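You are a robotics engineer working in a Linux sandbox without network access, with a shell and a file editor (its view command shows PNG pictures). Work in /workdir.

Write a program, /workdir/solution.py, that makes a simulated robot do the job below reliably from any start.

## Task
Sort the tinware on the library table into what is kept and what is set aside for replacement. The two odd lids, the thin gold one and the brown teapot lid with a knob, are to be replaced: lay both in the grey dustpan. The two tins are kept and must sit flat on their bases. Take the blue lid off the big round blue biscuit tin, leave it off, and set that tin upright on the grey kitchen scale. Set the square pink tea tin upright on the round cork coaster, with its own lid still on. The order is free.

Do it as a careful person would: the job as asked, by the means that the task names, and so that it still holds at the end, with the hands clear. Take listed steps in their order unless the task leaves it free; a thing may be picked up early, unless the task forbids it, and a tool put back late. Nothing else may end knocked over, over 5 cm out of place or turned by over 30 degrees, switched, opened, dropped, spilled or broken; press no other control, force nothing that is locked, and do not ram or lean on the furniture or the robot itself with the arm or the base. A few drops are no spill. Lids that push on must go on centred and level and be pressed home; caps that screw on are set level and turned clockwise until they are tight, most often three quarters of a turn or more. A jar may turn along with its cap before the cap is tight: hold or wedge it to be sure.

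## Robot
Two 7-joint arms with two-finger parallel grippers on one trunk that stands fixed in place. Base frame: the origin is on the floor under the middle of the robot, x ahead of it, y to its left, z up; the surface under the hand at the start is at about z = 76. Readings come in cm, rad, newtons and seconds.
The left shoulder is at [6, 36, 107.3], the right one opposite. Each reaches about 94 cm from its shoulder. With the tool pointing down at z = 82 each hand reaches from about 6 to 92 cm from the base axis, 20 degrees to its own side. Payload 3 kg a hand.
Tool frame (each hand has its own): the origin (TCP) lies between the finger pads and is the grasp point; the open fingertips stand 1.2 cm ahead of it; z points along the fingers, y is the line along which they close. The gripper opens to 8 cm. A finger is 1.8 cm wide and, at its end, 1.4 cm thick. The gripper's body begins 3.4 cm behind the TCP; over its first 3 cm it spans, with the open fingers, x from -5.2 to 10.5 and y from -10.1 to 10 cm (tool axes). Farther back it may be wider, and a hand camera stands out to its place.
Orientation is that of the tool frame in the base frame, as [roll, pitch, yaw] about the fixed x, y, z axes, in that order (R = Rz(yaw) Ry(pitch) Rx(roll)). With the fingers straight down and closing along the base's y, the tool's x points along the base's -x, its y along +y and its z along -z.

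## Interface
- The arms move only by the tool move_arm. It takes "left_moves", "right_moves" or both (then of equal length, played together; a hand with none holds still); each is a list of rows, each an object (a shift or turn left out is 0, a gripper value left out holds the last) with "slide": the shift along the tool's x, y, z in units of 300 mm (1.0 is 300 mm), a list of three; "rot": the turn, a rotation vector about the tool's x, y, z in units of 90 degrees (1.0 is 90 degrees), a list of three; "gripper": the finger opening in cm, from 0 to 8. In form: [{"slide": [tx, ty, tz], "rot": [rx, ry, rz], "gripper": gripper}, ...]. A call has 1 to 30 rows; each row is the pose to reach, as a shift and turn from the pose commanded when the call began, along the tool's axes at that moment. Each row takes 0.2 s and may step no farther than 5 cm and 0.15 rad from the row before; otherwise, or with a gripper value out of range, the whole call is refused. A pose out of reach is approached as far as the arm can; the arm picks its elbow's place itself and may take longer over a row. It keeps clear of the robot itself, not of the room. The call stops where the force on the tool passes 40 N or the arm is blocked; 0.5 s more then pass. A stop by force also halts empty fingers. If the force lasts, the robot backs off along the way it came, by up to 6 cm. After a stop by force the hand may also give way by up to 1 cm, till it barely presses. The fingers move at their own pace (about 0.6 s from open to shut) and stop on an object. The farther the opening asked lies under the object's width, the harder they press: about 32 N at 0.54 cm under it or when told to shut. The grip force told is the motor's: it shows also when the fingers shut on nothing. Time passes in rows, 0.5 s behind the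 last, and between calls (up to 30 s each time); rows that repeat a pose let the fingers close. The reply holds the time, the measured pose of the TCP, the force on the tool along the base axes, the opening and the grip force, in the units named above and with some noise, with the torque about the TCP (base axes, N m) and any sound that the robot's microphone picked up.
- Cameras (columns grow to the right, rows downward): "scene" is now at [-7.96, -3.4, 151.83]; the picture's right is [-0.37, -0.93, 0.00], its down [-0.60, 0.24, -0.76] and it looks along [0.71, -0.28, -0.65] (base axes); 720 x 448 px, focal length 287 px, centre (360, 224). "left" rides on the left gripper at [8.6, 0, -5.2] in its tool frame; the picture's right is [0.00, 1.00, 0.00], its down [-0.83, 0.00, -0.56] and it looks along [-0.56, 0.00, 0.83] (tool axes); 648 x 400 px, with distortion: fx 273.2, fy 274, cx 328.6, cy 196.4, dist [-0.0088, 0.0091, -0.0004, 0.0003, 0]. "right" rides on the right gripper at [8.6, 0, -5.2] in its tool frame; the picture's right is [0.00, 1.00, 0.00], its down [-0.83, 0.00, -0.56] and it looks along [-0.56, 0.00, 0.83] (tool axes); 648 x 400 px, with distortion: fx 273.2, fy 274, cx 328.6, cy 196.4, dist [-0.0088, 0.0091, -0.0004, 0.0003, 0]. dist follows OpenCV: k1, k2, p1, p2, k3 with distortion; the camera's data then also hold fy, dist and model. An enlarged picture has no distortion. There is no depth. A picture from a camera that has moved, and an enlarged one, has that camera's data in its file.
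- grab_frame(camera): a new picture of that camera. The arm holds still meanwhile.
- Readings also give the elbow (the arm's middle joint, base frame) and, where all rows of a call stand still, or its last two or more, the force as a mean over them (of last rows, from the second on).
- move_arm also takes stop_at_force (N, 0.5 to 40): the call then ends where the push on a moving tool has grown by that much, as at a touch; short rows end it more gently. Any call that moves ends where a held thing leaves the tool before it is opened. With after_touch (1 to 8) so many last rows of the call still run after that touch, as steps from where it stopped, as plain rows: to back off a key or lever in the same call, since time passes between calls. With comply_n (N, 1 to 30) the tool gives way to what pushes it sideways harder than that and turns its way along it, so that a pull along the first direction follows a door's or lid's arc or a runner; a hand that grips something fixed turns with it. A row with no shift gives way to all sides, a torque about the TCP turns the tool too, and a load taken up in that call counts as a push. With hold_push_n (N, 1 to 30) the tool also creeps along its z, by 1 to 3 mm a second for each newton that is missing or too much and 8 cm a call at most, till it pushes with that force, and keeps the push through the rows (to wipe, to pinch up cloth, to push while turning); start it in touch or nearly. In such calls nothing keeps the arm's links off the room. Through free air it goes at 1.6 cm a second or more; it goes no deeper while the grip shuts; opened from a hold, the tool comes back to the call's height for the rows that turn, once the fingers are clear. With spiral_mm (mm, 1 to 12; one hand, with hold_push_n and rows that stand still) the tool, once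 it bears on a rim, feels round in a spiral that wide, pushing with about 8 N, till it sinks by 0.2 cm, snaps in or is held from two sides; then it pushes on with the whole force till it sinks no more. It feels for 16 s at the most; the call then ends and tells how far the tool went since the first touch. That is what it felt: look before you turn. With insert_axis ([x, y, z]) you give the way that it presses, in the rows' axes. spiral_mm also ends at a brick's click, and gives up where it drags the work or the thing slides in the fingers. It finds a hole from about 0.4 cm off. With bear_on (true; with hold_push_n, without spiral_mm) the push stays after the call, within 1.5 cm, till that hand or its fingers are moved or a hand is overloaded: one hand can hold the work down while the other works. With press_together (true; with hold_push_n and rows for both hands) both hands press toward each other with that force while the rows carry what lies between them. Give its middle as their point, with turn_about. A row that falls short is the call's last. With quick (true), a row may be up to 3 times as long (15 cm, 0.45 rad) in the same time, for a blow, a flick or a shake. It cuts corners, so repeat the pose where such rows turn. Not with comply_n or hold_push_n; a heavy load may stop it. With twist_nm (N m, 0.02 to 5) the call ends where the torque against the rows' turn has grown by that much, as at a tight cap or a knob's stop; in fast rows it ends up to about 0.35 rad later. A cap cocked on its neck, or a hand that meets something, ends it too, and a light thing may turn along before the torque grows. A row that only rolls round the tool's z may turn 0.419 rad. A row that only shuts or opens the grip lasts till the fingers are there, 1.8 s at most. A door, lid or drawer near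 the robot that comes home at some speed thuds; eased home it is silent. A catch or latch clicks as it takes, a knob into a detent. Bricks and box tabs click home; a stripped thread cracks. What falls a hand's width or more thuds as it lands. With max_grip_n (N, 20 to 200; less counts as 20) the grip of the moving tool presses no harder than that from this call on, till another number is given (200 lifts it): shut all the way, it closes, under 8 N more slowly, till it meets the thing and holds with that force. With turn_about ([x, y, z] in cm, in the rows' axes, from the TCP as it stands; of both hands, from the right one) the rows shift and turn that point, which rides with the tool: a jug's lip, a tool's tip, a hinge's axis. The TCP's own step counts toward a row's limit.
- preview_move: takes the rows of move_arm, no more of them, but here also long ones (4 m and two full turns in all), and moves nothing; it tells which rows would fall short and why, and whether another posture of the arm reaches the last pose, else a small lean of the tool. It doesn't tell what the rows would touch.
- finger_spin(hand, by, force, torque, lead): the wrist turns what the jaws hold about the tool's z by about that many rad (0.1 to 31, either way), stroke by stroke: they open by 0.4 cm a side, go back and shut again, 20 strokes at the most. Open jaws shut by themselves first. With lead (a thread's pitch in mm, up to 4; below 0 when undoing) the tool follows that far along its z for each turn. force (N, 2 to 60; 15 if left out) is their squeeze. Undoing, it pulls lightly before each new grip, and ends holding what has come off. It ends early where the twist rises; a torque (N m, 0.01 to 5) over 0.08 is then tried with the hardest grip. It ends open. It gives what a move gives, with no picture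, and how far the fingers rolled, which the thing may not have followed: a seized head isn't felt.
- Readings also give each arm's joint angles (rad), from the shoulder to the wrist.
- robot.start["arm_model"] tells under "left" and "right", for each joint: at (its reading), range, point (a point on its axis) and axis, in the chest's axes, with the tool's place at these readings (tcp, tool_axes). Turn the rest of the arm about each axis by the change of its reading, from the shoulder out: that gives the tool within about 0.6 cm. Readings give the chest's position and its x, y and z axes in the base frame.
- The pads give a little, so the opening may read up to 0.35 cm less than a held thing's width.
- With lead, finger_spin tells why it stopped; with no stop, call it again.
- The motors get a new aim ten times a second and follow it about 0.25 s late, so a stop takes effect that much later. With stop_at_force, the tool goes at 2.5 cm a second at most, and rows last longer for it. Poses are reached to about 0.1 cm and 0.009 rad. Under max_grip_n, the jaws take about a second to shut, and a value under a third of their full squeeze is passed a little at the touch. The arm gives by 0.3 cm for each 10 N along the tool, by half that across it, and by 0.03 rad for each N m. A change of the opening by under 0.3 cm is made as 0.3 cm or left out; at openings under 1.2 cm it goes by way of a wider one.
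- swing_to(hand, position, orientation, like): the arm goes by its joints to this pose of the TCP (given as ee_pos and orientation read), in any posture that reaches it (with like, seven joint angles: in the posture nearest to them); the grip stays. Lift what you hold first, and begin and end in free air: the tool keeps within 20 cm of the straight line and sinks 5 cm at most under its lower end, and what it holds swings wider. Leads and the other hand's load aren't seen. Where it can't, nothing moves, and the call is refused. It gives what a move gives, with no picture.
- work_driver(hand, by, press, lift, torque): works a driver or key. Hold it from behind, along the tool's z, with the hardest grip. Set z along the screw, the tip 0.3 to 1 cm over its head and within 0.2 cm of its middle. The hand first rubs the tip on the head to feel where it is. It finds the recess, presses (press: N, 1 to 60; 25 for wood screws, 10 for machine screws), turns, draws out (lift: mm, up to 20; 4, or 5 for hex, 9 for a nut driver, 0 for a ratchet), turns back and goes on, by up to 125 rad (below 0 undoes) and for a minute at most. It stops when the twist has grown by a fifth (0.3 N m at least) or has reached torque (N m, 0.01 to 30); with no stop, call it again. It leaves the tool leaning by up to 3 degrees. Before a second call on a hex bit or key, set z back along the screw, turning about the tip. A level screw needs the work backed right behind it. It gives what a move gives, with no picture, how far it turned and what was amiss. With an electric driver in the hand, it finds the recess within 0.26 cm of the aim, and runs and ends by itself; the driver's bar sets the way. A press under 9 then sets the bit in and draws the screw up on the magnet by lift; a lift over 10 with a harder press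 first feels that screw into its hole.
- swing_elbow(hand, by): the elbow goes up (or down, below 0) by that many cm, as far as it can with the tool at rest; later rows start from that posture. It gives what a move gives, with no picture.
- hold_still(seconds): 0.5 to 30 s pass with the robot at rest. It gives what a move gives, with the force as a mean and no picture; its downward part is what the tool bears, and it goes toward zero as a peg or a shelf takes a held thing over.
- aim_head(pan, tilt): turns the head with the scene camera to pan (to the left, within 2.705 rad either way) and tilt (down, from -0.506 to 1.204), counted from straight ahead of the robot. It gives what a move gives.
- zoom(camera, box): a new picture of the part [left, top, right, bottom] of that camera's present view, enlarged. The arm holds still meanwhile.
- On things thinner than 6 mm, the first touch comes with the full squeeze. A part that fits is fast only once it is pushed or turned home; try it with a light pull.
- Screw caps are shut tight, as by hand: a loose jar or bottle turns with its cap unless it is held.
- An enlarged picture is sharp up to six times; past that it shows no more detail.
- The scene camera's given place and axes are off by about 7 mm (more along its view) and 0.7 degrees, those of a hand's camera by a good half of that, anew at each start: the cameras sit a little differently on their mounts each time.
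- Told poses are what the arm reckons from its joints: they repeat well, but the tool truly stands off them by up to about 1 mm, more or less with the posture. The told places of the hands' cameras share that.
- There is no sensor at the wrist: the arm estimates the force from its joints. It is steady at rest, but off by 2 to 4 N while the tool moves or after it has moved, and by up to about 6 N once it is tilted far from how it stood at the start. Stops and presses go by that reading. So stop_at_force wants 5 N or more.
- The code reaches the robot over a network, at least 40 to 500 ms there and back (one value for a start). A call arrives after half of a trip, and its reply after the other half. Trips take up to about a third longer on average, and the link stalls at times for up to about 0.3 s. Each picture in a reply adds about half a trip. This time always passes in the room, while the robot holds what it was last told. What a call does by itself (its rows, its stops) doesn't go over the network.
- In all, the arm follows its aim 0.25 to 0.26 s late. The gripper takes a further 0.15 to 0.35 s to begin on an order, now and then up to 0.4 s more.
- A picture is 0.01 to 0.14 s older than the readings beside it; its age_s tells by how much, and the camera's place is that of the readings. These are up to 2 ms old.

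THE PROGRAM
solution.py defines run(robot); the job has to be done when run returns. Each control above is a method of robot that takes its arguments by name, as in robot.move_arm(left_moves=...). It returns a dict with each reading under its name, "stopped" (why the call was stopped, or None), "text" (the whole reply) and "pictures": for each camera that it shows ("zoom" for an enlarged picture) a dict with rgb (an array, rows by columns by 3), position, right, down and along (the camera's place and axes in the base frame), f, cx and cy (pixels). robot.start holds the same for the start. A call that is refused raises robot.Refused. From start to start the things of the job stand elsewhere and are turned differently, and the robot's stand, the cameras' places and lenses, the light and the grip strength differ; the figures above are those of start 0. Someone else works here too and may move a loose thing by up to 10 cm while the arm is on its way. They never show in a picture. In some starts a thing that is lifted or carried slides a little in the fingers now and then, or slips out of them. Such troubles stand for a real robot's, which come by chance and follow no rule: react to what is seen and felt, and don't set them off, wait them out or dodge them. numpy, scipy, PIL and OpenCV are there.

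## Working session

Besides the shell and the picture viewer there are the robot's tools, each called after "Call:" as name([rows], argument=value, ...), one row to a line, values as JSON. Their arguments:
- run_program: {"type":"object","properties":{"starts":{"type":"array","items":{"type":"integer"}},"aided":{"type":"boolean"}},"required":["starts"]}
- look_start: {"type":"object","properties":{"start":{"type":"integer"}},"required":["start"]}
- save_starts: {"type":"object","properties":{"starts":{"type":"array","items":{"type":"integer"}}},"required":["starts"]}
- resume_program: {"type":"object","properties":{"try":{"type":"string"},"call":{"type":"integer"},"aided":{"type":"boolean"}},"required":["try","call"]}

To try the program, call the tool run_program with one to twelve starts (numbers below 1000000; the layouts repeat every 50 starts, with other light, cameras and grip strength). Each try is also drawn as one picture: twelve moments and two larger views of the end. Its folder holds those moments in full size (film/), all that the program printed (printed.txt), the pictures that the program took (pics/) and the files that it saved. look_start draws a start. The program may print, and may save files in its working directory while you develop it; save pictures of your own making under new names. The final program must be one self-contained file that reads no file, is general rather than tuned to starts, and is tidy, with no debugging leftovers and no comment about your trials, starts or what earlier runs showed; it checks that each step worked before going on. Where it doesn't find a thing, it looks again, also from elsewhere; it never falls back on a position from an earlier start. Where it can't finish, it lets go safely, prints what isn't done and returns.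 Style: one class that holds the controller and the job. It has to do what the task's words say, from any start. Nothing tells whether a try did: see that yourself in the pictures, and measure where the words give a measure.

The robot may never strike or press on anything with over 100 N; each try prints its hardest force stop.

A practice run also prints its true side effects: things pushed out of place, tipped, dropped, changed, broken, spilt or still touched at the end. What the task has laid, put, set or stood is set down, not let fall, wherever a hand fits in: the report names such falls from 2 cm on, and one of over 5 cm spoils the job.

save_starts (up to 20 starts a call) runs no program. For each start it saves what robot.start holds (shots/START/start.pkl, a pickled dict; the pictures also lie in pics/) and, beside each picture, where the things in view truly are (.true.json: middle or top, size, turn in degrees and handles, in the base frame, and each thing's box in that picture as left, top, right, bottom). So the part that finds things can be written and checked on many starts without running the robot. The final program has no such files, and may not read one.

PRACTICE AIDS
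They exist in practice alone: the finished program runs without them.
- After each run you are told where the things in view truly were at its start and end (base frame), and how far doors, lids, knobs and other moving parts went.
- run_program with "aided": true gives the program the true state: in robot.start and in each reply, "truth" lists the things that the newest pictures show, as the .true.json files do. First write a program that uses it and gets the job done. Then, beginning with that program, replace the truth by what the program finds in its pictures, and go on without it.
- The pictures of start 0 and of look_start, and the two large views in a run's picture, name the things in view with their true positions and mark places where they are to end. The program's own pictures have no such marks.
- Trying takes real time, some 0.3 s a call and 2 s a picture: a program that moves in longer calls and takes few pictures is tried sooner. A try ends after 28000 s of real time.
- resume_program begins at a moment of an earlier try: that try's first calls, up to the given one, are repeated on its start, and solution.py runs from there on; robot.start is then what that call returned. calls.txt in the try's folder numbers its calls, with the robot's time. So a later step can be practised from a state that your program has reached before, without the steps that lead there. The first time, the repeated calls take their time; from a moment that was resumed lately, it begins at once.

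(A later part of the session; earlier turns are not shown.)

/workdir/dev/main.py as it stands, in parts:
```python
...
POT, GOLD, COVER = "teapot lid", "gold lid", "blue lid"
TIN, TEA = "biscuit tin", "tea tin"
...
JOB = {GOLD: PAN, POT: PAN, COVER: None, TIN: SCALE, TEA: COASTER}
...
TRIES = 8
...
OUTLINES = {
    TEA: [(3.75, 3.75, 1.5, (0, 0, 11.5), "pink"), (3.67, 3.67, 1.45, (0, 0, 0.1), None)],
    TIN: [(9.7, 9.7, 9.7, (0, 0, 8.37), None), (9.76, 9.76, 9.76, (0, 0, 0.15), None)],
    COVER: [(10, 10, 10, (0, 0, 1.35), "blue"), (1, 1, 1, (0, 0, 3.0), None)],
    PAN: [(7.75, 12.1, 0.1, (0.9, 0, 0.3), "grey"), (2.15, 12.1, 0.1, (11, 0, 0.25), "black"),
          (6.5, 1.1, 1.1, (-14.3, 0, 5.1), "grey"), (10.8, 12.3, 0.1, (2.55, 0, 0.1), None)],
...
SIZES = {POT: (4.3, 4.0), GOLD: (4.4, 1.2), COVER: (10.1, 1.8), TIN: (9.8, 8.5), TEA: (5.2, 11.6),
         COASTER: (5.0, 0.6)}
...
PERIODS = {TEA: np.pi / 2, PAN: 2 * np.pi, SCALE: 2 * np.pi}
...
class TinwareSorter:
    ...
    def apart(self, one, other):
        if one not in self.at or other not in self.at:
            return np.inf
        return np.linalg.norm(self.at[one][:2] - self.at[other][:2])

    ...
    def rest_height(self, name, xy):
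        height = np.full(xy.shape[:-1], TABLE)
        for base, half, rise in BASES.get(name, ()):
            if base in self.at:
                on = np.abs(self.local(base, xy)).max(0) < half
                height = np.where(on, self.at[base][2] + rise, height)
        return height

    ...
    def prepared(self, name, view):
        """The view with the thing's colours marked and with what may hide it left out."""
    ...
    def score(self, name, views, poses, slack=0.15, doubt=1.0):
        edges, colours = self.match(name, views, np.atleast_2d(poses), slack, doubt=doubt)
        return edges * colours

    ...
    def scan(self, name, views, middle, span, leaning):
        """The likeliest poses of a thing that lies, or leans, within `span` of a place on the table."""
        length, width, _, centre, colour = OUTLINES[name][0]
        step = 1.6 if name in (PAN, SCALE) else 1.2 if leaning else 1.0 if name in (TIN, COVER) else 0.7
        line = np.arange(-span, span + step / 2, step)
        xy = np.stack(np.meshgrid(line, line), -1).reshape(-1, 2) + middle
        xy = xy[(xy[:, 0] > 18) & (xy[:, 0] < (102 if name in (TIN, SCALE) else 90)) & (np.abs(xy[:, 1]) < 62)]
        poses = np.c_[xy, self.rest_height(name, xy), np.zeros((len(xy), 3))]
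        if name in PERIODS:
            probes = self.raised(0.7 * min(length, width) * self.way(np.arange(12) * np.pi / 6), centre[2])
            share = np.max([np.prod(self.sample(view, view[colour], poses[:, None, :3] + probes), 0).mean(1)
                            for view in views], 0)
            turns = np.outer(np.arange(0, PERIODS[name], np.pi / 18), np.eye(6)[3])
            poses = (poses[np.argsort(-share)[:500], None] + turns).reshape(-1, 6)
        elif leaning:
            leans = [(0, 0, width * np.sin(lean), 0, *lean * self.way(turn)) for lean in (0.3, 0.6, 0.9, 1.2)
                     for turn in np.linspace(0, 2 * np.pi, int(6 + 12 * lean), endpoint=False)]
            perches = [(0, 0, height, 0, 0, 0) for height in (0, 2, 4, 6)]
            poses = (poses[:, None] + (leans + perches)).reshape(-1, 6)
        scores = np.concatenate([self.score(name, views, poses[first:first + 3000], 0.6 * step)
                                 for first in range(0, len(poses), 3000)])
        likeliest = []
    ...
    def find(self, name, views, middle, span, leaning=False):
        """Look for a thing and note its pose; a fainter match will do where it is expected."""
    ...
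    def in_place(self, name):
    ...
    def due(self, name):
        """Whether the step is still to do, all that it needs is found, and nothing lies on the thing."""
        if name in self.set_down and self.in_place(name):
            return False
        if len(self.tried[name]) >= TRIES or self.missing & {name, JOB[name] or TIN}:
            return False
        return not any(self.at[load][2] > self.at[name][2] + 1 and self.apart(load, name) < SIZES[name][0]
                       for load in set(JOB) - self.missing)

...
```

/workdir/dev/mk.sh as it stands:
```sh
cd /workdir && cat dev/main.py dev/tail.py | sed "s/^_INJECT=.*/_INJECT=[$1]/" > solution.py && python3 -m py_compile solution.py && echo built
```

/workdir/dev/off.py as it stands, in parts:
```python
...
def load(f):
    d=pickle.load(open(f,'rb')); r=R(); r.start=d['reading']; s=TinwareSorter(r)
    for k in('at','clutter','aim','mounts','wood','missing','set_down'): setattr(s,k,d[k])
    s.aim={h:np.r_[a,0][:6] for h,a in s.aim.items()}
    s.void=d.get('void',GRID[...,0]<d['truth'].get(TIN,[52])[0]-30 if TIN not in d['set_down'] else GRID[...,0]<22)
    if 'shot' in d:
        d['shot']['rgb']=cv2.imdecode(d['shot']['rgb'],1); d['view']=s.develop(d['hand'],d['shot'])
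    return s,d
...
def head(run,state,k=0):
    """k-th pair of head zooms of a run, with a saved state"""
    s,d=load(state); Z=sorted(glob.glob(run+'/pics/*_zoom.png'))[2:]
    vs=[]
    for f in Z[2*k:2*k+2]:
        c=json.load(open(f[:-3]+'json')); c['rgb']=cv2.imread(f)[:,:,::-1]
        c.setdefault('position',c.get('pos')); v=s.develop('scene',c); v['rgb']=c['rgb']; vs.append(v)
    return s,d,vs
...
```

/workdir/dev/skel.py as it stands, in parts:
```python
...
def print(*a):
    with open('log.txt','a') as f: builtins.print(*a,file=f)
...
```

```bash
cd /workdir && cat dev/exp_chord.py dev/exp_two.py; for r in 016_start9 017_start9 018_start9 019_start9 020_start9; do echo "== $r"; cat runs/$r/printed.txt 2>/dev/null| head -40; tail -25 runs/$r/log.txt 2>/dev/null | cut -c1-200; done; ls runs | grep -E "^01[6-9]|^020"
```

```text
def run(robot):
    s=TinwareSorter(robot); h='left'
    s.mounts={k:np.array(v) for k,v in {'scene': [-0.3402289853732547, 0.2955598201201555, 0.12006889340588033, -0.09483748302986147, -0.06632190350944914, 1.0788882226644538], 'left': [-0.09757550007314268, -0.12095937402648677, -0.8094720615597994, 0.1420256500028957, -0.4543836228674411, -0.13282441492123426], 'right': [0.15625907828175156, 0.1751842817684241, 0.5847186047421087, 0.17273002820640934, -0.25595379606301777, 0.19120793259032245]}.items()}; s.wood={k:np.float32(v) for k,v in {'left': [5.089496612548828, 4.588585376739502, 4.066136360168457], 'right': [4.970558166503906, 4.515189170837402, 4.005658149719238], 'scene': [4.849475383758545, 4.360259056091309, 3.795772075653076]}.items()}
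    s.at[GOLD]=np.array([40.18209298361276, 4.392901407415803, 76.0, 0.0, 0.0, 0.0])
    def truth():
        v=s.prepared(GOLD,s.hand_view(h)); p=s.sensed(h)
        a,z=(x.ravel() for x in np.meshgrid(np.arange(1,7,0.05),[0,max(0,min(1.2,p[2]-z0))]))
        P=np.c_[p[:2]-np.outer(a,s.way(p[3])),76+z,np.zeros((len(a),3))]
        sc=s.score(GOLD,[v],P,0.1,0.1); q=s.polish(GOLD,[v],P[sc.argmax()],0.3)
        return np.r_[q[:3],sc.max()]
    def rel():
        t=truth(); p=s.sensed(h)
        return 'n/a' if t is None else np.round(np.r_[s.turned(p[:3]-t[:3],-p[3]),t[2]-76,t[3]],2).tolist(), s.reading[h+'_width'], s.reading[h+'_grip_force']
    out=open('exp.txt','w')
    def log(*a): print(*a,file=out,flush=True)
    z0=77.35; s.move(h,s.aim[h]+3*UP,pace=1); yaw=s.aim[h][3]
    for k,(off,to,extra,dz) in enumerate([(2.2,0,{},0),(2.2,7.6,{},0),(2.2,7.3,{},0),(2.2,0,{'max_grip_n':20},0)]):
        t=truth()
        if t is None: log('lost'); break
        if 1:
            s.move(h,np.r_[t[:2]+3.4*s.way(yaw),z0+3,yaw,0],pace=1); s.move(h,np.r_[t[:2]+3.4*s.way(yaw),z0+dz,yaw,0],pace=0.3,guard=7)
        log('---',off,to,extra,'before',rel())
        s.move(h,np.r_[t[:2]+off*s.way(yaw),z0+dz,yaw,0],pace=0.2); log('slid',rel())
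        s.reading=robot.move_arm(left_moves=[{'gripper':to}]*2,**extra); log('shut',rel())
        s.move(h,s.aim[h]+1.2*UP,pace=0.4); log('lift',rel())
        s.reading=robot.hold_still(seconds=10); log('wait',rel())
        s.move(h,s.aim[h]-1.2*UP,pace=0.3,guard=7); s.grip(h,8.0); s.move(h,s.aim[h]+np.r_[1.3*s.way(yaw),0,0,0],pace=0.4); s.move(h,s.aim[h]+3*UP,pace=1)

def run(robot):
    s=TinwareSorter(robot)
    out=open('exp.txt','w')
    def log(*a): print(*a,file=out,flush=True)
    def tr():
        for t in s.reading.get('truth',[]):
            if t['name']=='wax tin lid': return t['centre'],t.get('tilt')
    def state(tag):
        r=s.reading; log(tag,r['stopped'],r['left_ee_pos'],r['right_ee_pos'],'F',r['left_contact_force'],r['right_contact_force'],tr(),'|',r['text'][:300].replace('\n',' ') if 'short' in r['text'] else '')
    def pair(mid,gap,phi=-np.pi/2,tilt=0.15):
        return {h:np.r_[mid[:2]-gap*s.way(yaw),mid[2],yaw,tilt] for h,yaw in (('left',phi),('right',phi+np.pi))}
    def both(goal,pace=1.0,**kw):
        n=int(max(np.linalg.norm(goal[h][:3]-s.aim[h][:3]) for h in HANDS)/pace)+1
        rows={h+'_moves':[s.row(h,p) for p in np.linspace(s.aim[h],goal[h],n+1)[1:]] for h in HANDS}
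        s.reading=robot.move_arm(**rows,**kw)
        s.aim={h:s.sensed(h) for h in HANDS}
    TILT=0.15
    lid=np.array([40.2,4.4,77.55])
    s.move('left',s.aim['left']+8*UP,pace=1)
    for h,p in pair(lid+[0,0,12],12).items():
        s.grip(h,3.0); log('travel',s.travel(h,p))
    both(pair(lid+[0,0,3],6.2)); state('near')
    both(pair(lid,6.2),0.3,stop_at_force=7); state('down')
    both(pair(lid,5.1),0.2); state('in')
    both(pair(lid,5.1),0.2,hold_push_n=8,press_together=True); state('press')
    def shift(d,pace):
        both({h:s.aim[h]+np.r_[d,0,0] for h in HANDS},pace,hold_push_n=8,press_together=True)
    shift([0,0,9],0.5); state('lift')
    shift([-8,-18,0],1.5); state('go')
    shift([0,-20,0],1.5); state('go')
    shift([0,0,-6],0.4); state('lower')
== 016_start9
Not done: the gold lid is not in its place on the dustpan
  in_hand False w 0.0 f 26.9 [0.8, 4.28, 2.1] ([8.98, -14.16, 7.69], 'tilt', 180.0) shows 0.01 call 209
  in_hand False w 0.0 f 26.9 [0.8, 4.28, 2.1] ([8.98, -14.16, 7.69], 'tilt', 180.0) shows 0.01 call 210
survey t=522 call 215 tea tin 0.83, biscuit tin 0.89, blue lid 0.92, dustpan 0.78, scale 0.42, gold lid 0.81, teapot lid 0.93, coaster 0.45 
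  preview left hand would fall short: row 8 (row 8: the arm would meet the other arm; short by 15.5 cm and 0.0 rad; another posture of the arm reaches
  preview left hand would fall short: row 6, 7, 8 (row 6: the arm would meet the other arm; short by 8.5 cm and 2.234 rad; another posture of the arm 
plan gold lid {'hand': 'left', 'kind': 0.0, 'tilt': 0.0, 'offset': [0.0, -4.35, 1.4], 'goal': [32.04, -32.46, 76.35], 'start': 0.52, 'end': -0.26, 'entry': 0.0, 'exit': 0.0, 'cost': 4.51, 'cramped': 0
  touch 0.65
  approach True ([-0.01, -0.03, 0.0], 'tilt', 180.0) shows 0.90 0.89 0.79 call 229
  in_hand True w 0.0 f 27.5 [0.9, -4.26, 2.1] ([-0.73, -0.58, 1.29], 'tilt', 180.0) shows 0.32 call 232
  route 26 top 8.0
  in_hand False w 0.0 f 27.2 [0.9, -4.26, 2.1] ([8.39, -12.74, 2.26], 'tilt', 180.0) shows -0.00 call 234
  in_hand False w 0.0 f 27.2 [0.9, -4.26, 2.1] ([8.39, -12.74, 2.26], 'tilt', 180.0) shows 0.00 call 235
  in_hand False w 0.0 f 27.2 [0.9, -4.26, 2.1] ([8.39, -12.74, 2.26], 'tilt', 180.0) shows 0.00 call 236
  FIND gold lid scene True 0.81 ([-1.12, -0.15, 1.29], 'tilt', 180.0) call 241 survey
survey t=568 call 241 tea tin 0.83, biscuit tin 0.89, blue lid 0.92, dustpan 0.78, scale 0.42, gold lid 0.81, teapot lid 0.92, coaster 0.45 
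  preview left hand would fall short: row 6, 7, 8 (row 6: the arm would meet the other arm; short by 8.4 cm and 2.234 rad; another posture of the arm 
  preview left hand would fall short: row 8 (row 8: the arm would meet the other arm; short by 17.0 cm and 0.0 rad; another posture of the arm reaches
plan gold lid {'hand': 'left', 'kind': 1.0, 'tilt': 0.0, 'offset': [3.3, 0.0, 1.4], 'goal': [30.54, -35.47, 76.35], 'start': 0.26, 'end': -0.26, 'entry': 0.0, 'exit': 0.0, 'cost': 14.31, 'cramped': 0.
  touch -0.15
  approach True ([-0.03, -0.01, 0.0], 'tilt', 180.0) shows 0.88 0.86 0.77 call 254
  in_hand False w 0.0 f 26.5 [3.3, 0.0, 1.4] ([2.0, 0.63, -0.04], 'tilt', 180.0)  call 255
  in_hand False w 0.0 f 26.5 [3.3, 0.0, 1.4] ([2.0, 0.63, -0.04], 'tilt', 180.0)  call 255
  in_hand False w 0.0 f 26.5 [3.3, 0.0, 1.4] ([2.0, 0.63, -0.04], 'tilt', 180.0)  call 255
survey t=607 call 260 tea tin 0.83, biscuit tin 0.89, blue lid 0.92, dustpan 0.78, scale 0.43, gold lid 0.80, teapot lid 0.93, coaster 0.45 
END gold lid [-37.9, -2.4] z76.0 t180 teapot lid [0.3, 5.0] z76.3 t0 blue lid [-38.1, -36.3] z76.0 t0 biscuit tin [0.5, 0.3] z77.8 t0 tea tin [-0.0, 0.2] z76.6 t0 tealid [0.0, 0.0, 9.8]
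== 017_start9
== 018_start9
Traceback (most recent call last):
  File "solution.py", line 932, in run
    t=truth()
  File "solution.py", line 920, in truth
    s.reading=robot.grab_frame(camera=h); v=s.prepared(GOLD,s.develop(h,s.reading['pictures'][h])); p=s.sensed(h)
                                                            ~~~~~~~~~^^^^^^^^^^^^^^^^^^^^^^^^^^^^
  File "solution.py", line 287, in develop
    pose, half = self.sensed(camera), self.reading[camera + "_width"] / 2
                 ~~~~~~~~~~~^^^^^^^^
  File "solution.py", line 172, in sensed
    axes = Rotation.from_euler("xyz", self.reading[hand + "_orientation"]).as_matrix()
                                      ~~~~~~~~~~~~^^^^^^^^^^^^^^^^^^^^^^^
KeyError: 'left_orientation'
== 019_start9
== 020_start9
016_start9
017_start9
018_start9
019_start9
020_start9
```

```bash
cd /workdir && for f in $(grep -l "left the tool" runs/*/log.txt); do echo "== $f"; grep -A1 "left the tool" $f | cut -c1-210 | sed 's/the commanded pose is now the measured one//'; done | head -90
```

```text
== runs/011_start14/log.txt
   stop right [ 7.8   5.4  -3.69 -0.54 -0.01] stopped in row 5 (right hand): the held thing left the tool;  w 0.0 call 33
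  mid [61.7, -23.7, 78.0] 0 rel [-0.31  3.88  6.35] w 0.0 26.0 Fz 0.1 [-0.28, -0.07, 0.24]
== runs/011_start9/log.txt
   stop right [4.650e+00 1.798e+01 3.300e+00 1.000e-01 1.000e-02] stopped in row 8 (right hand): the held thing left the tool;  w 0.0 call 59
  mid [34.4, 4.1, 76.4] 0 rel [ 7.46 -6.17 13.79] w 0.0 27.2 Fz -0.7 [-0.22, 0.05, -0.03]
== runs/014_start14/log.txt
  STOP right {'pace': 2.5, 'sink': 1.0} at [60.78, -24.44, 88.35, -0.6, -0.4] to [57.05, -27.03, 88.31, -0.17, -0.4] stopped in row 8 (right hand): the held thing left the tool; the commanded pose is now the me
  in_hand False w 0.0 f 25.4 [0.0, 0.0, 3.8]   call 34
== runs/014_start2/log.txt
  STOP right {'pace': 2.5, 'sink': 1.0} at [39.11, -40.51, 84.85, 0.79, -0.0] to [38.09, -43.89, 81.0, 0.79, 0.0] stopped in row 6 (right hand): the held thing left the tool; the commanded pose is now the measu
  in_hand False w 0.0 f 25.2 [0.0, -4.35, 1.4] ([0.42, -2.74, 7.15],) shows 0.16 call 63
== runs/014_start9/log.txt
  STOP right {'pace': 2.5, 'sink': 1.0} at [45.0, 2.9, 90.18, -0.0, -0.0] to [44.56, -1.51, 90.2, -0.0, 0.0] stopped in row 5 (right hand): the held thing left the tool; the commanded pose is now the measured o
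  in_hand False w 0.0 f 25.5 [0.0, -4.35, 1.4] ([-0.29, -2.65, 4.58], 'tilt', 4.0) shows 0.18 call 61
== runs/015_start2/log.txt
  STOP right {'pace': 2.5, 'sink': 1.0} at [62.9, -23.15, 82.95, -1.0, 0.4] to [59.3, -25.16, 87.4, -0.97, 0.4] stopped in row 6 (right hand): the held thing left the tool; the commanded pose is now the measure
  in_hand False w 0.0 f 25.0 [0.0, 0.0, 3.8]   call 62
--
  STOP right {'pace': 2.5, 'sink': 1.0} at [40.89, -37.29, 84.36, -0.51, 0.4] to [35.53, -40.73, 81.4, -0.26, 0.4] stopped in row 6 (right hand): the held thing left the tool; the commanded pose is now the meas
  in_hand False w 0.0 f 25.0 [0.0, 0.0, 3.8]   call 81
== runs/015_start9/log.txt
  STOP right {'pace': 2.5, 'sink': 1.0} at [44.6, 0.68, 90.36, 0.0, -0.0] to [44.27, -5.16, 90.4, 0.0, 0.0] stopped in row 6 (right hand): the held thing left the tool; the commanded pose is now the measured on
  in_hand False w 0.0 f 27.1 [0.1, -4.35, 1.6] ([4.39, 0.53, 12.96], 'tilt', 171.0)  call 37
== runs/021_start10/log.txt
  STOP right {'pace': 2.5, 'sink': 1.0} at [41.5, -0.71, 87.64, 0.2, 0.0] to [41.33, -4.58, 85.2, 0.18, 0.0] stopped in row 8 (right hand): the held thing left the tool; the commanded pose is now the measured o
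  in_hand False w 0.0 f 31.5 [0.1, -4.35, 1.6] ([-1.17, -3.27, 11.34], 'tilt', 47.0)  call 37
== runs/023_start63/log.txt
  STOP right {'pace': 2.5, 'sink': 1.0} at [41.02, -17.82, 81.23, -0.83, -0.0] to [40.59, -20.16, 81.2, -0.79, 0.0] stopped in row 9 (right hand): the held thing left the tool; the commanded pose is now the mea
  in_hand False w 0.0 f 30.3 [0.0, 0.0, 3.6]   call 66
== runs/025_start52/log.txt
  STOP right {'pace': 0.3, 'guard': 6} at [55.09, -27.62, 83.94, -0.0, 0.0] to [55.08, -27.69, 78.9, -0.0, 0.0] stopped in row 1 (right hand): the held thing left the tool; the commanded pose is now the measure
  touch 4.40
--
  STOP right {'pace': 2.5, 'sink': 1.0} at [52.89, -32.5, 84.05, 1.46, -0.0] to [52.9, -33.9, 84.0, 1.45, 0.0] stopped in row 11 (right hand): the held thing left the tool; the commanded pose is now the measure
  in_hand False w 0.0 f 22.4 [-0.1, -4.35, 1.6] ([0.18, 0.1, 6.25], 'tilt', 34.0)  call 63
== runs/025_start55/log.txt
  STOP right {'pace': 2.5, 'sink': 1.0} at [43.77, -23.25, 84.51, 0.0, -0.0] to [41.73, -28.92, 82.5, 0.0, 0.0] stopped in row 5 (right hand): the held thing left the tool; the commanded pose is now the measure
  in_hand False w 0.0 f 24.3 [-0.1, -4.35, 2.1] ([-0.94, -6.0, 6.51], 'tilt', 36.0)  call 41
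== runs/025_start60/log.txt
  STOP right {'pace': 2.5, 'sink': 1.0} at [42.61, 2.95, 87.91, 0.26, -0.0] to [41.64, -4.42, 85.2, 0.26, 0.0] stopped in row 6 (right hand): the held thing left the tool; the commanded pose is now the measured
  in_hand False w 0.0 f 30.0 [-0.1, -4.35, 1.8] ([5.28, 0.98, 10.11], 'tilt', 177.0)  call 37
--
  STOP right {'pace': 2.5, 'sink': 1.0} at [49.38, -24.61, 85.89, -0.52, 0.0] to [49.34, -24.58, 86.0, -0.52, 0.0] stopped in row 8 (right hand): the held thing left the tool; the commanded pose is now the meas
  in_hand False w 0.0 f 30.1 [0.0, 0.0, 3.6]   call 103
== runs/025_start66/log.txt
  STOP left {'pace': 1.2, 'sink': 1.0} at [57.39, 13.55, 87.19, 1.05, 0.0] to [55.16, 14.46, 85.95, 1.04, 0.0] stopped in row 6 (left hand): the held thing left the tool; the commanded pose is now the measured 
survey t=264 call 126 tea tin 0.87, biscuit tin 0.85, blue lid 0.92, dustpan 0.83, scale 0.76, gold lid 0.91, teapot lid 0.94, coaster 0.90 
== runs/027_start159/log.txt
  STOP right {'pace': 3.0} at [40.87, -34.47, 84.11, -0.53, -0.0] to [41.59, -39.4, 79.3, -0.52, 0.0] stopped in row 7 (right hand): the held thing left the tool;  call
  in_hand False w 0.0 f 27.9 [0.2, -4.35, 1.7] ([0.88, -1.91, 6.11],)  call 66
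--
  STOP left {'pace': 3.0} at [51.65, -25.75, 86.21, -0.69, -0.4] to [30.03, -35.81, 81.68, 0.0, -0.4] stopped in row 4 (left hand): the held thing left the tool;  call 
  in_hand False w 0.0 f 27.8 [0.0, 0.0, 3.8]   call 140
--
  STOP left {'pace': 1.2} at [44.38, 16.33, 86.91, -1.83, -0.0] to [44.39, 16.4, 86.98, -1.83, 0.0] stopped in row 3 (left hand): the held thing left the tool;  call 24
  in_hand False w 0.0 f 28.1 [0.9, -9.43, 6.0] ([1.52, -0.66, 4.91],)  call 240
== runs/027_start167/log.txt
  STOP right {'pace': 3.0} at [48.07, -33.76, 85.97, 1.2, -0.0] to [47.63, -37.47, 82.0, 0.52, 0.0] stopped in row 4 (right hand): the held thing left the tool;  call 3
  in_hand False w 0.0 f 25.7 [0.0, 0.0, 3.6]   call 329
== runs/028_start158/log.txt
  STOP right {'pace': 3.0} at [53.04, -20.24, 84.17, 1.25, -0.0, -0.01] to [38.37, -33.04, 81.35, 1.05, 0.0, 0.0] stopped in row 5 (right hand): the held thing left the tool; the commanded pose is now the measu
  in_hand False w 0.0 f 25.3 [-0.5, -4.32, 1.8] ([-1.71, -4.61, 6.27], 'tilt', 2.0)  call 338
== runs/029_start215/log.txt
  STOP left {'pace': 1.2} at [56.54, 22.4, 88.11, 1.05, 0.0, 0.0] to [56.5, 22.41, 88.1, 1.05, 0.0, 0.0] stopped in row 5 (left hand): the held thing left the tool;  ca
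  in_hand False w 0.0 f 26.7 [0.9, 9.43, 6.2] ([0.85, -0.71, 5.91],)  call 105
== runs/036_start73/log.txt
  STOP left {'pace': 3.0} at [52.99, 3.27, 88.56, -0.65, 0.0, 0.01] to [35.07, -33.88, 80.1, -1.05, 0.0, 0.0] stopped in row 9 (left hand): the held thing left the tool; the commanded pose is now the measured o
  in_hand False w 0.0 f 25.6 [0.0, 4.35, 1.8] ([0.24, 2.32, 10.76], 'tilt', 175.0)  call 37
```

```bash
cd /workdir && for r in 017_start9 019_start9 020_start9 024*; do echo "== $r"; ls runs/$r | head; cat runs/$r/exp.txt 2>/dev/null| cut -c1-260 | head -50; done; ls runs | grep -E "^024|^03[015]"; find runs -name exp.txt
```

```text
== 017_start9
calls.txt
exp.txt
film.png
printed.txt
solution.py
lost
== 019_start9
calls.txt
exp.txt
film.png
printed.txt
solution.py
--- 2.2 0 {} before ([3.03, -0.19, 2.14, 0.0, 0.72], 7.96, 0.1)
slid ([2.2, -0.11, 2.17, 0.0, 0.8], 7.96, 0.1)
shut ([2.18, -0.13, 2.15, 0.0, 0.8], 0.0, 27.1)
lift ([2.19, -0.13, 3.32, 0.0, 0.82], 0.0, 27.2)
wait ([2.2, -0.12, 3.31, 0.0, 0.82], 0.0, 27.8)
--- 2.2 7.6 {} before ([3.36, -0.04, 2.15, 0.0, 0.84], 8.0, 0.1)
slid ([2.2, 0.01, 2.14, 0.0, 0.82], 8.0, 0.1)
shut ([2.17, -0.01, 2.15, 0.0, 0.82], 7.6, 0.0)
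lift ([2.16, -0.01, 3.29, 0.0, 0.85], 7.6, 0.1)
wait ([2.18, -0.02, 3.29, 0.0, 0.85], 7.6, 0.0)
--- 2.2 7.3 {} before ([3.4, 0.09, 2.08, 0.0, 0.84], 8.0, 0.1)
slid ([2.13, -0.02, 2.14, 0.0, 0.83], 8.0, 0.0)
shut ([2.14, 0.0, 2.14, 0.0, 0.84], 7.31, 0.2)
lift ([2.16, 0.03, 3.37, 0.0, 0.84], 7.31, 0.1)
wait ([2.16, 0.03, 3.36, 0.0, 0.85], 7.31, 0.1)
--- 2.2 0 {'max_grip_n': 20} before ([3.4, 0.02, 2.15, 0.0, 0.86], 8.0, 0.1)
slid ([2.24, -0.0, 2.12, 0.0, 0.84], 8.0, 0.0)
shut ([2.23, -0.0, 2.12, 0.0, 0.85], 0.0, 19.8)
lift ([2.22, -0.01, 3.37, 0.0, 0.85], 0.0, 19.2)
wait ([2.23, -0.0, 3.36, 0.0, 0.86], 0.0, 19.7)
== 020_start9
calls.txt
exp.txt
film.png
printed.txt
solution.py
--- 2.2 0 {} before ([3.39, -0.06, 1.37, 0.0, 0.82], 7.96, 0.0)
slid ([2.79, 0.02, 1.35, 0.0, 0.83], 7.96, 0.1)
shut ([6.91, 0.03, 1.35, 0.0, 0.72], 0.0, 27.1)
lift ([6.92, 0.02, 2.51, 0.0, 0.78], 0.0, 26.9)
wait ([6.92, 0.03, 2.51, 0.0, 0.76], 0.0, 27.7)
--- 2.2 7.6 {} before ([3.24, 0.04, 1.31, 0.0, 0.82], 7.97, 0.1)
slid ([2.72, 0.02, 1.38, 0.0, 0.81], 7.97, 0.1)
shut ([3.29, 0.06, 1.37, 0.0, 0.82], 7.57, 0.2)
lift ([3.32, 0.09, 2.55, 0.0, 0.82], 7.57, 0.1)
wait ([3.31, 0.1, 2.53, 0.0, 0.82], 7.57, 0.1)
--- 2.2 7.3 {} before ([3.43, 0.01, 1.35, 0.0, 0.83], 7.97, 0.0)
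slid ([2.75, 0.02, 1.38, 0.0, 0.82], 7.97, 0.1)
shut ([7.41, 0.29, 1.37, 0.0, 0.27], 7.27, 0.0)
lift ([7.43, 0.32, 2.54, 0.0, 0.29], 7.27, 0.2)
wait ([7.44, 0.3, 2.53, 0.0, 0.31], 7.27, 0.0)
--- 2.2 0 {'max_grip_n': 20} before ([3.36, -0.1, 1.33, 0.0, 0.79], 7.97, 0.1)
slid ([2.77, 0.06, 1.35, 0.0, 0.81], 7.97, 0.0)
shut ([5.44, 0.19, 1.34, 0.0, 0.7], 0.0, 27.4)
lift ([5.46, 0.16, 2.53, 0.0, 0.77], 0.0, 26.4)
wait ([5.48, 0.15, 2.53, 0.0, 0.78], 0.0, 27.2)
== 024*
calls.txt
exp.txt
film
film.png
printed.txt
solution.py
travel True
travel True
near None [40.22, 12.47, 83.55] [40.21, -3.28, 83.11] F [-1.5, 1.0, 0.9] [-0.9, 0.7, -0.7] ([40.2, 4.4, 76.4], 180) | time: 444.3 left_ee_pos: [40.22, 12.47, 83.55] left_orientation: [-3.14, -0.154, 1.569] left_contact_force: [-1.5, 1.0, 0.9] left_moment: [-0.
down stopped in row 3 (left hand): the arm was blocked (arm near the other arm); the commanded pose is now the measured one [40.24, 12.32, 83.22] [40.34, -3.23, 82.79] F [-0.9, 0.7, 0.4] [-1.6, 1.7, -0.3] ([40.2, 4.4, 76.4], 180) | 
024_start9
030_start201
031_start201
035_start21
runs/020_start9/exp.txt
runs/019_start9/exp.txt
runs/017_start9/exp.txt
runs/024_start9/exp.txt
runs/018_start9/exp.txt
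```

```bash
cd /workdir && cp dev/main.py dev/main_036.py && python3 - <<'E'
p='dev/main.py'; s=open(p).read()
old='''        poses = np.c_[xy, self.rest_height(name, xy), np.zeros((len(xy), 3))]
        if name in PERIODS:
'''
new='''        poses = np.c_[xy, self.rest_height(name, xy), np.zeros((len(xy), 3))]
        if name == GOLD and TIN in self.at:
            # The biscuits in the open tin have the gold lid's colour.
            tin = self.at[TIN]
            poses = poses[(poses[:, 2] > tin[2] + 5) | (np.linalg.norm(xy - tin[:2], axis=1) > 11)]
        if name in PERIODS:
'''
assert s.count(old)==1; s=s.replace(old,new)
old='''        """Whether the step is still to do, all that it needs is found, and nothing lies on the thing."""
        if name in self.set_down and self.in_place(name):
            return False
        if len(self.tried[name]) >= TRIES or self.missing & {name, JOB[name] or TIN}:
            return False
'''
new='''        """Whether the step is still to do, all that it needs is found, and nothing lies on the thing or its base."""
        if name in self.set_down and self.in_place(name):
            return False
        if len(self.tried[name]) >= TRIES or self.missing & {name, JOB[name] or TIN}:
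            return False
        if name in (TIN, TEA) and any(self.apart(lid, JOB[name]) < SIZES[name][0] + 3
                                      for lid in {GOLD, POT} - self.missing):
            return False
'''
assert s.count(old)==1; s=s.replace(old,new)
open(p,'w').write(s)
E
awk 'length>120' dev/main.py; cat dev/off.py; ls runs/036_start73 | head -30; ls runs/036_start73/pics | sed -n 1,60p | tr '\n' ' '
python3 - <<'E'
import glob,re,numpy as np,pickle
# initial distance between small lids and coaster/scale in saved plans
d=[]
for f in glob.glob('/workdir/runs/0[23]*/plan_02*.pkl'):
    try: s=pickle.load(open(f,'rb'))
    except Exception as e: continue
    a=s['at']
    if 'coaster' in a and 'teapot lid' in a: d.append(np.linalg.norm(a['coaster'][:2]-a['teapot lid'][:2]))
print(len(d),np.round(sorted(d)[:8],1))
E
```

```text
import sys,pickle,glob,cv2,numpy as np
sys.path.insert(0,'/workdir/dev')
from main import *
class R: pass
def load(f):
    d=pickle.load(open(f,'rb')); r=R(); r.start=d['reading']; s=TinwareSorter(r)
    for k in('at','clutter','aim','mounts','wood','missing','set_down'): setattr(s,k,d[k])
    s.aim={h:np.r_[a,0][:6] for h,a in s.aim.items()}
    s.void=d.get('void',GRID[...,0]<d['truth'].get(TIN,[52])[0]-30 if TIN not in d['set_down'] else GRID[...,0]<22)
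    if 'shot' in d:
        d['shot']['rgb']=cv2.imdecode(d['shot']['rgb'],1); d['view']=s.develop(d['hand'],d['shot'])
    return s,d
def draw(s,d,name,poses,view=None):
    shot=d['shot']; v=view or d['view']
    im=cv2.undistort(shot['rgb'],v['lens'],np.array(shot['dist'],float))[:,:,::-1].copy()
    im[v['clear']==0]//=2
    for pose,c in zip(poses,[(0,255,0),(0,0,255),(255,255,0)]):
        for o in OUTLINES[name]:
            P=pose[:3]+(s.ring(o)[0]+o[3])@s.thing_axes(pose).T
            for u in s.project(v,P): cv2.circle(im,tuple(int(x) for x in u),2,c,-1)
    return im
def tpose(d,name):
    return np.r_[d['truth'][name][:4],0,0]
import json,os
def head(run,state,k=0):
    """k-th pair of head zooms of a run, with a saved state"""
    s,d=load(state); Z=sorted(glob.glob(run+'/pics/*_zoom.png'))[2:]
    vs=[]
    for f in Z[2*k:2*k+2]:
        c=json.load(open(f[:-3]+'json')); c['rgb']=cv2.imread(f)[:,:,::-1]
        c.setdefault('position',c.get('pos')); v=s.develop('scene',c); v['rgb']=c['rgb']; vs.append(v)
    return s,d,vs
def over(s,v,name,poses,im=None):
    im=v['rgb'][:,:,::-1].copy() if im is None else im
    for pose,c in zip(poses,[(0,255,0),(0,0,255),(255,255,0)]):
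        for o in OUTLINES[name]:
            for u in s.project(v,pose[:3]+(s.ring(o,2)[0]+o[3])@s.thing_axes(pose).T): cv2.circle(im,tuple(int(round(x)) for x in u),1,c,-1)
    return im
def crop(s,v,im,p,half,k=2):
    u=s.project(v,np.array(p,float)).astype(int); x0,y0=max(0,u[0]-half),max(0,u[1]-half)
    out=np.zeros((2*half,2*half,3),np.uint8); c=im[y0:y0+2*half,x0:x0+2*half]; out[:c.shape[0],:c.shape[1]]=c
    return cv2.resize(out,None,fx=k,fy=k,interpolation=cv2.INTER_CUBIC)
calls.txt
film
film.png
log.txt
pics
plan_022.pkl
plan_049.pkl
plan_050.pkl
plan_066.pkl
plan_067.pkl
plan_088.pkl
plan_089.pkl
plan_111.pkl
plan_112.pkl
plan_157.pkl
plan_179.pkl
plan_199.pkl
plan_200.pkl
plan_222.pkl
plan_223.pkl
plan_245.pkl
plan_246.pkl
plan_268.pkl
plan_269.pkl
plan_289.pkl
plan_290.pkl
plan_312.pkl
plan_355.pkl
plan_370.pkl
plan_400.pkl
000_left.json 000_left.png 000_right.json 000_right.png 000_scene.json 000_scene.png 007_left.json 007_left.png 009_left.json 009_left.png 012_left.json 012_left.png 016_right.json 016_right.png 018_right.json 018_right.png 021_right.json 021_right.png 024_scene.json 024_scene.png 025_zoom.json 025_zoom.png 026_zoom.json 026_zoom.png 027_zoom.json 027_zoom.png 028_zoom.json 028_zoom.png 034_left.json 034_left.png 036_left.json 036_left.png 042_left.json 042_left.png 046_left.json 046_left.png 053_zoom.json 053_zoom.png 054_zoom.json 054_zoom.png 057_left.json 057_left.png 059_left.json 059_left.png 062_left.json 062_left.png 070_right.json 070_right.png 072_right.json 072_right.png 075_zoom.json 075_zoom.png 076_zoom.json 076_zoom.png 079_right.json 079_right.png 081_right.json 081_right.png 083_right.json 083_right.png 85 [11.  11.  11.  11.  11.8 11.9 11.9 11.9]
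```

```bash
cd /workdir && cat > dev/t_bisc.py <<'E'
from off import *
run='/workdir/runs/036_start73'
for k,state in ((0,'022'),(4,'089'),(4,'111')):
    s,d,vs=head(run,run+'/plan_%s.pkl'%state,k)
    if state=='111': s.at.pop(GOLD)
    for name in OUTLINES:
        ok=s.find(name,vs,(60,0),62)
        if name==GOLD: print(k,state,ok,np.round(s.at.get(GOLD,0),1),np.round(d['truth'][GOLD],1), [(np.round(p[:3],1).tolist(),round(float(s.score(GOLD,[s.prepared(GOLD,v) for v in vs],p)[0]),2)) for p in s.scan(GOLD,[s.prepared(GOLD,v) for v in vs],(60,0),62,False)])
E
cd dev && python3 t_bisc.py
```

```text
0 022 True [45.1 13.9 84.5  0.   0.   0. ] [45.2 14.  84.4 -1.6  4. ] [([45.1, 13.9, 84.5], 0.9), ([45.1, 13.9, 84.5], 0.9), ([55.0, -2.9, 76.6], 0.26)]
4 089 True [50.1 -2.5 76.   0.   0.   0. ] [ 50.1  -2.5  76.    1.4 175. ] [([55.3, -3.0, 76.6], 0.33), ([50.3, -2.6, 76.0], 0.42), ([69.5, -61.1, 76.0], 0.26)]
4 111 False 0 [ 50.1  -2.5  76.    1.4 175. ] [([55.3, -3.0, 76.6], 0.33), ([50.3, -2.6, 76.0], 0.42), ([69.5, -61.1, 76.0], 0.26)]
```

```bash
cd /workdir && sh dev/mk.sh
```

```text
built
```

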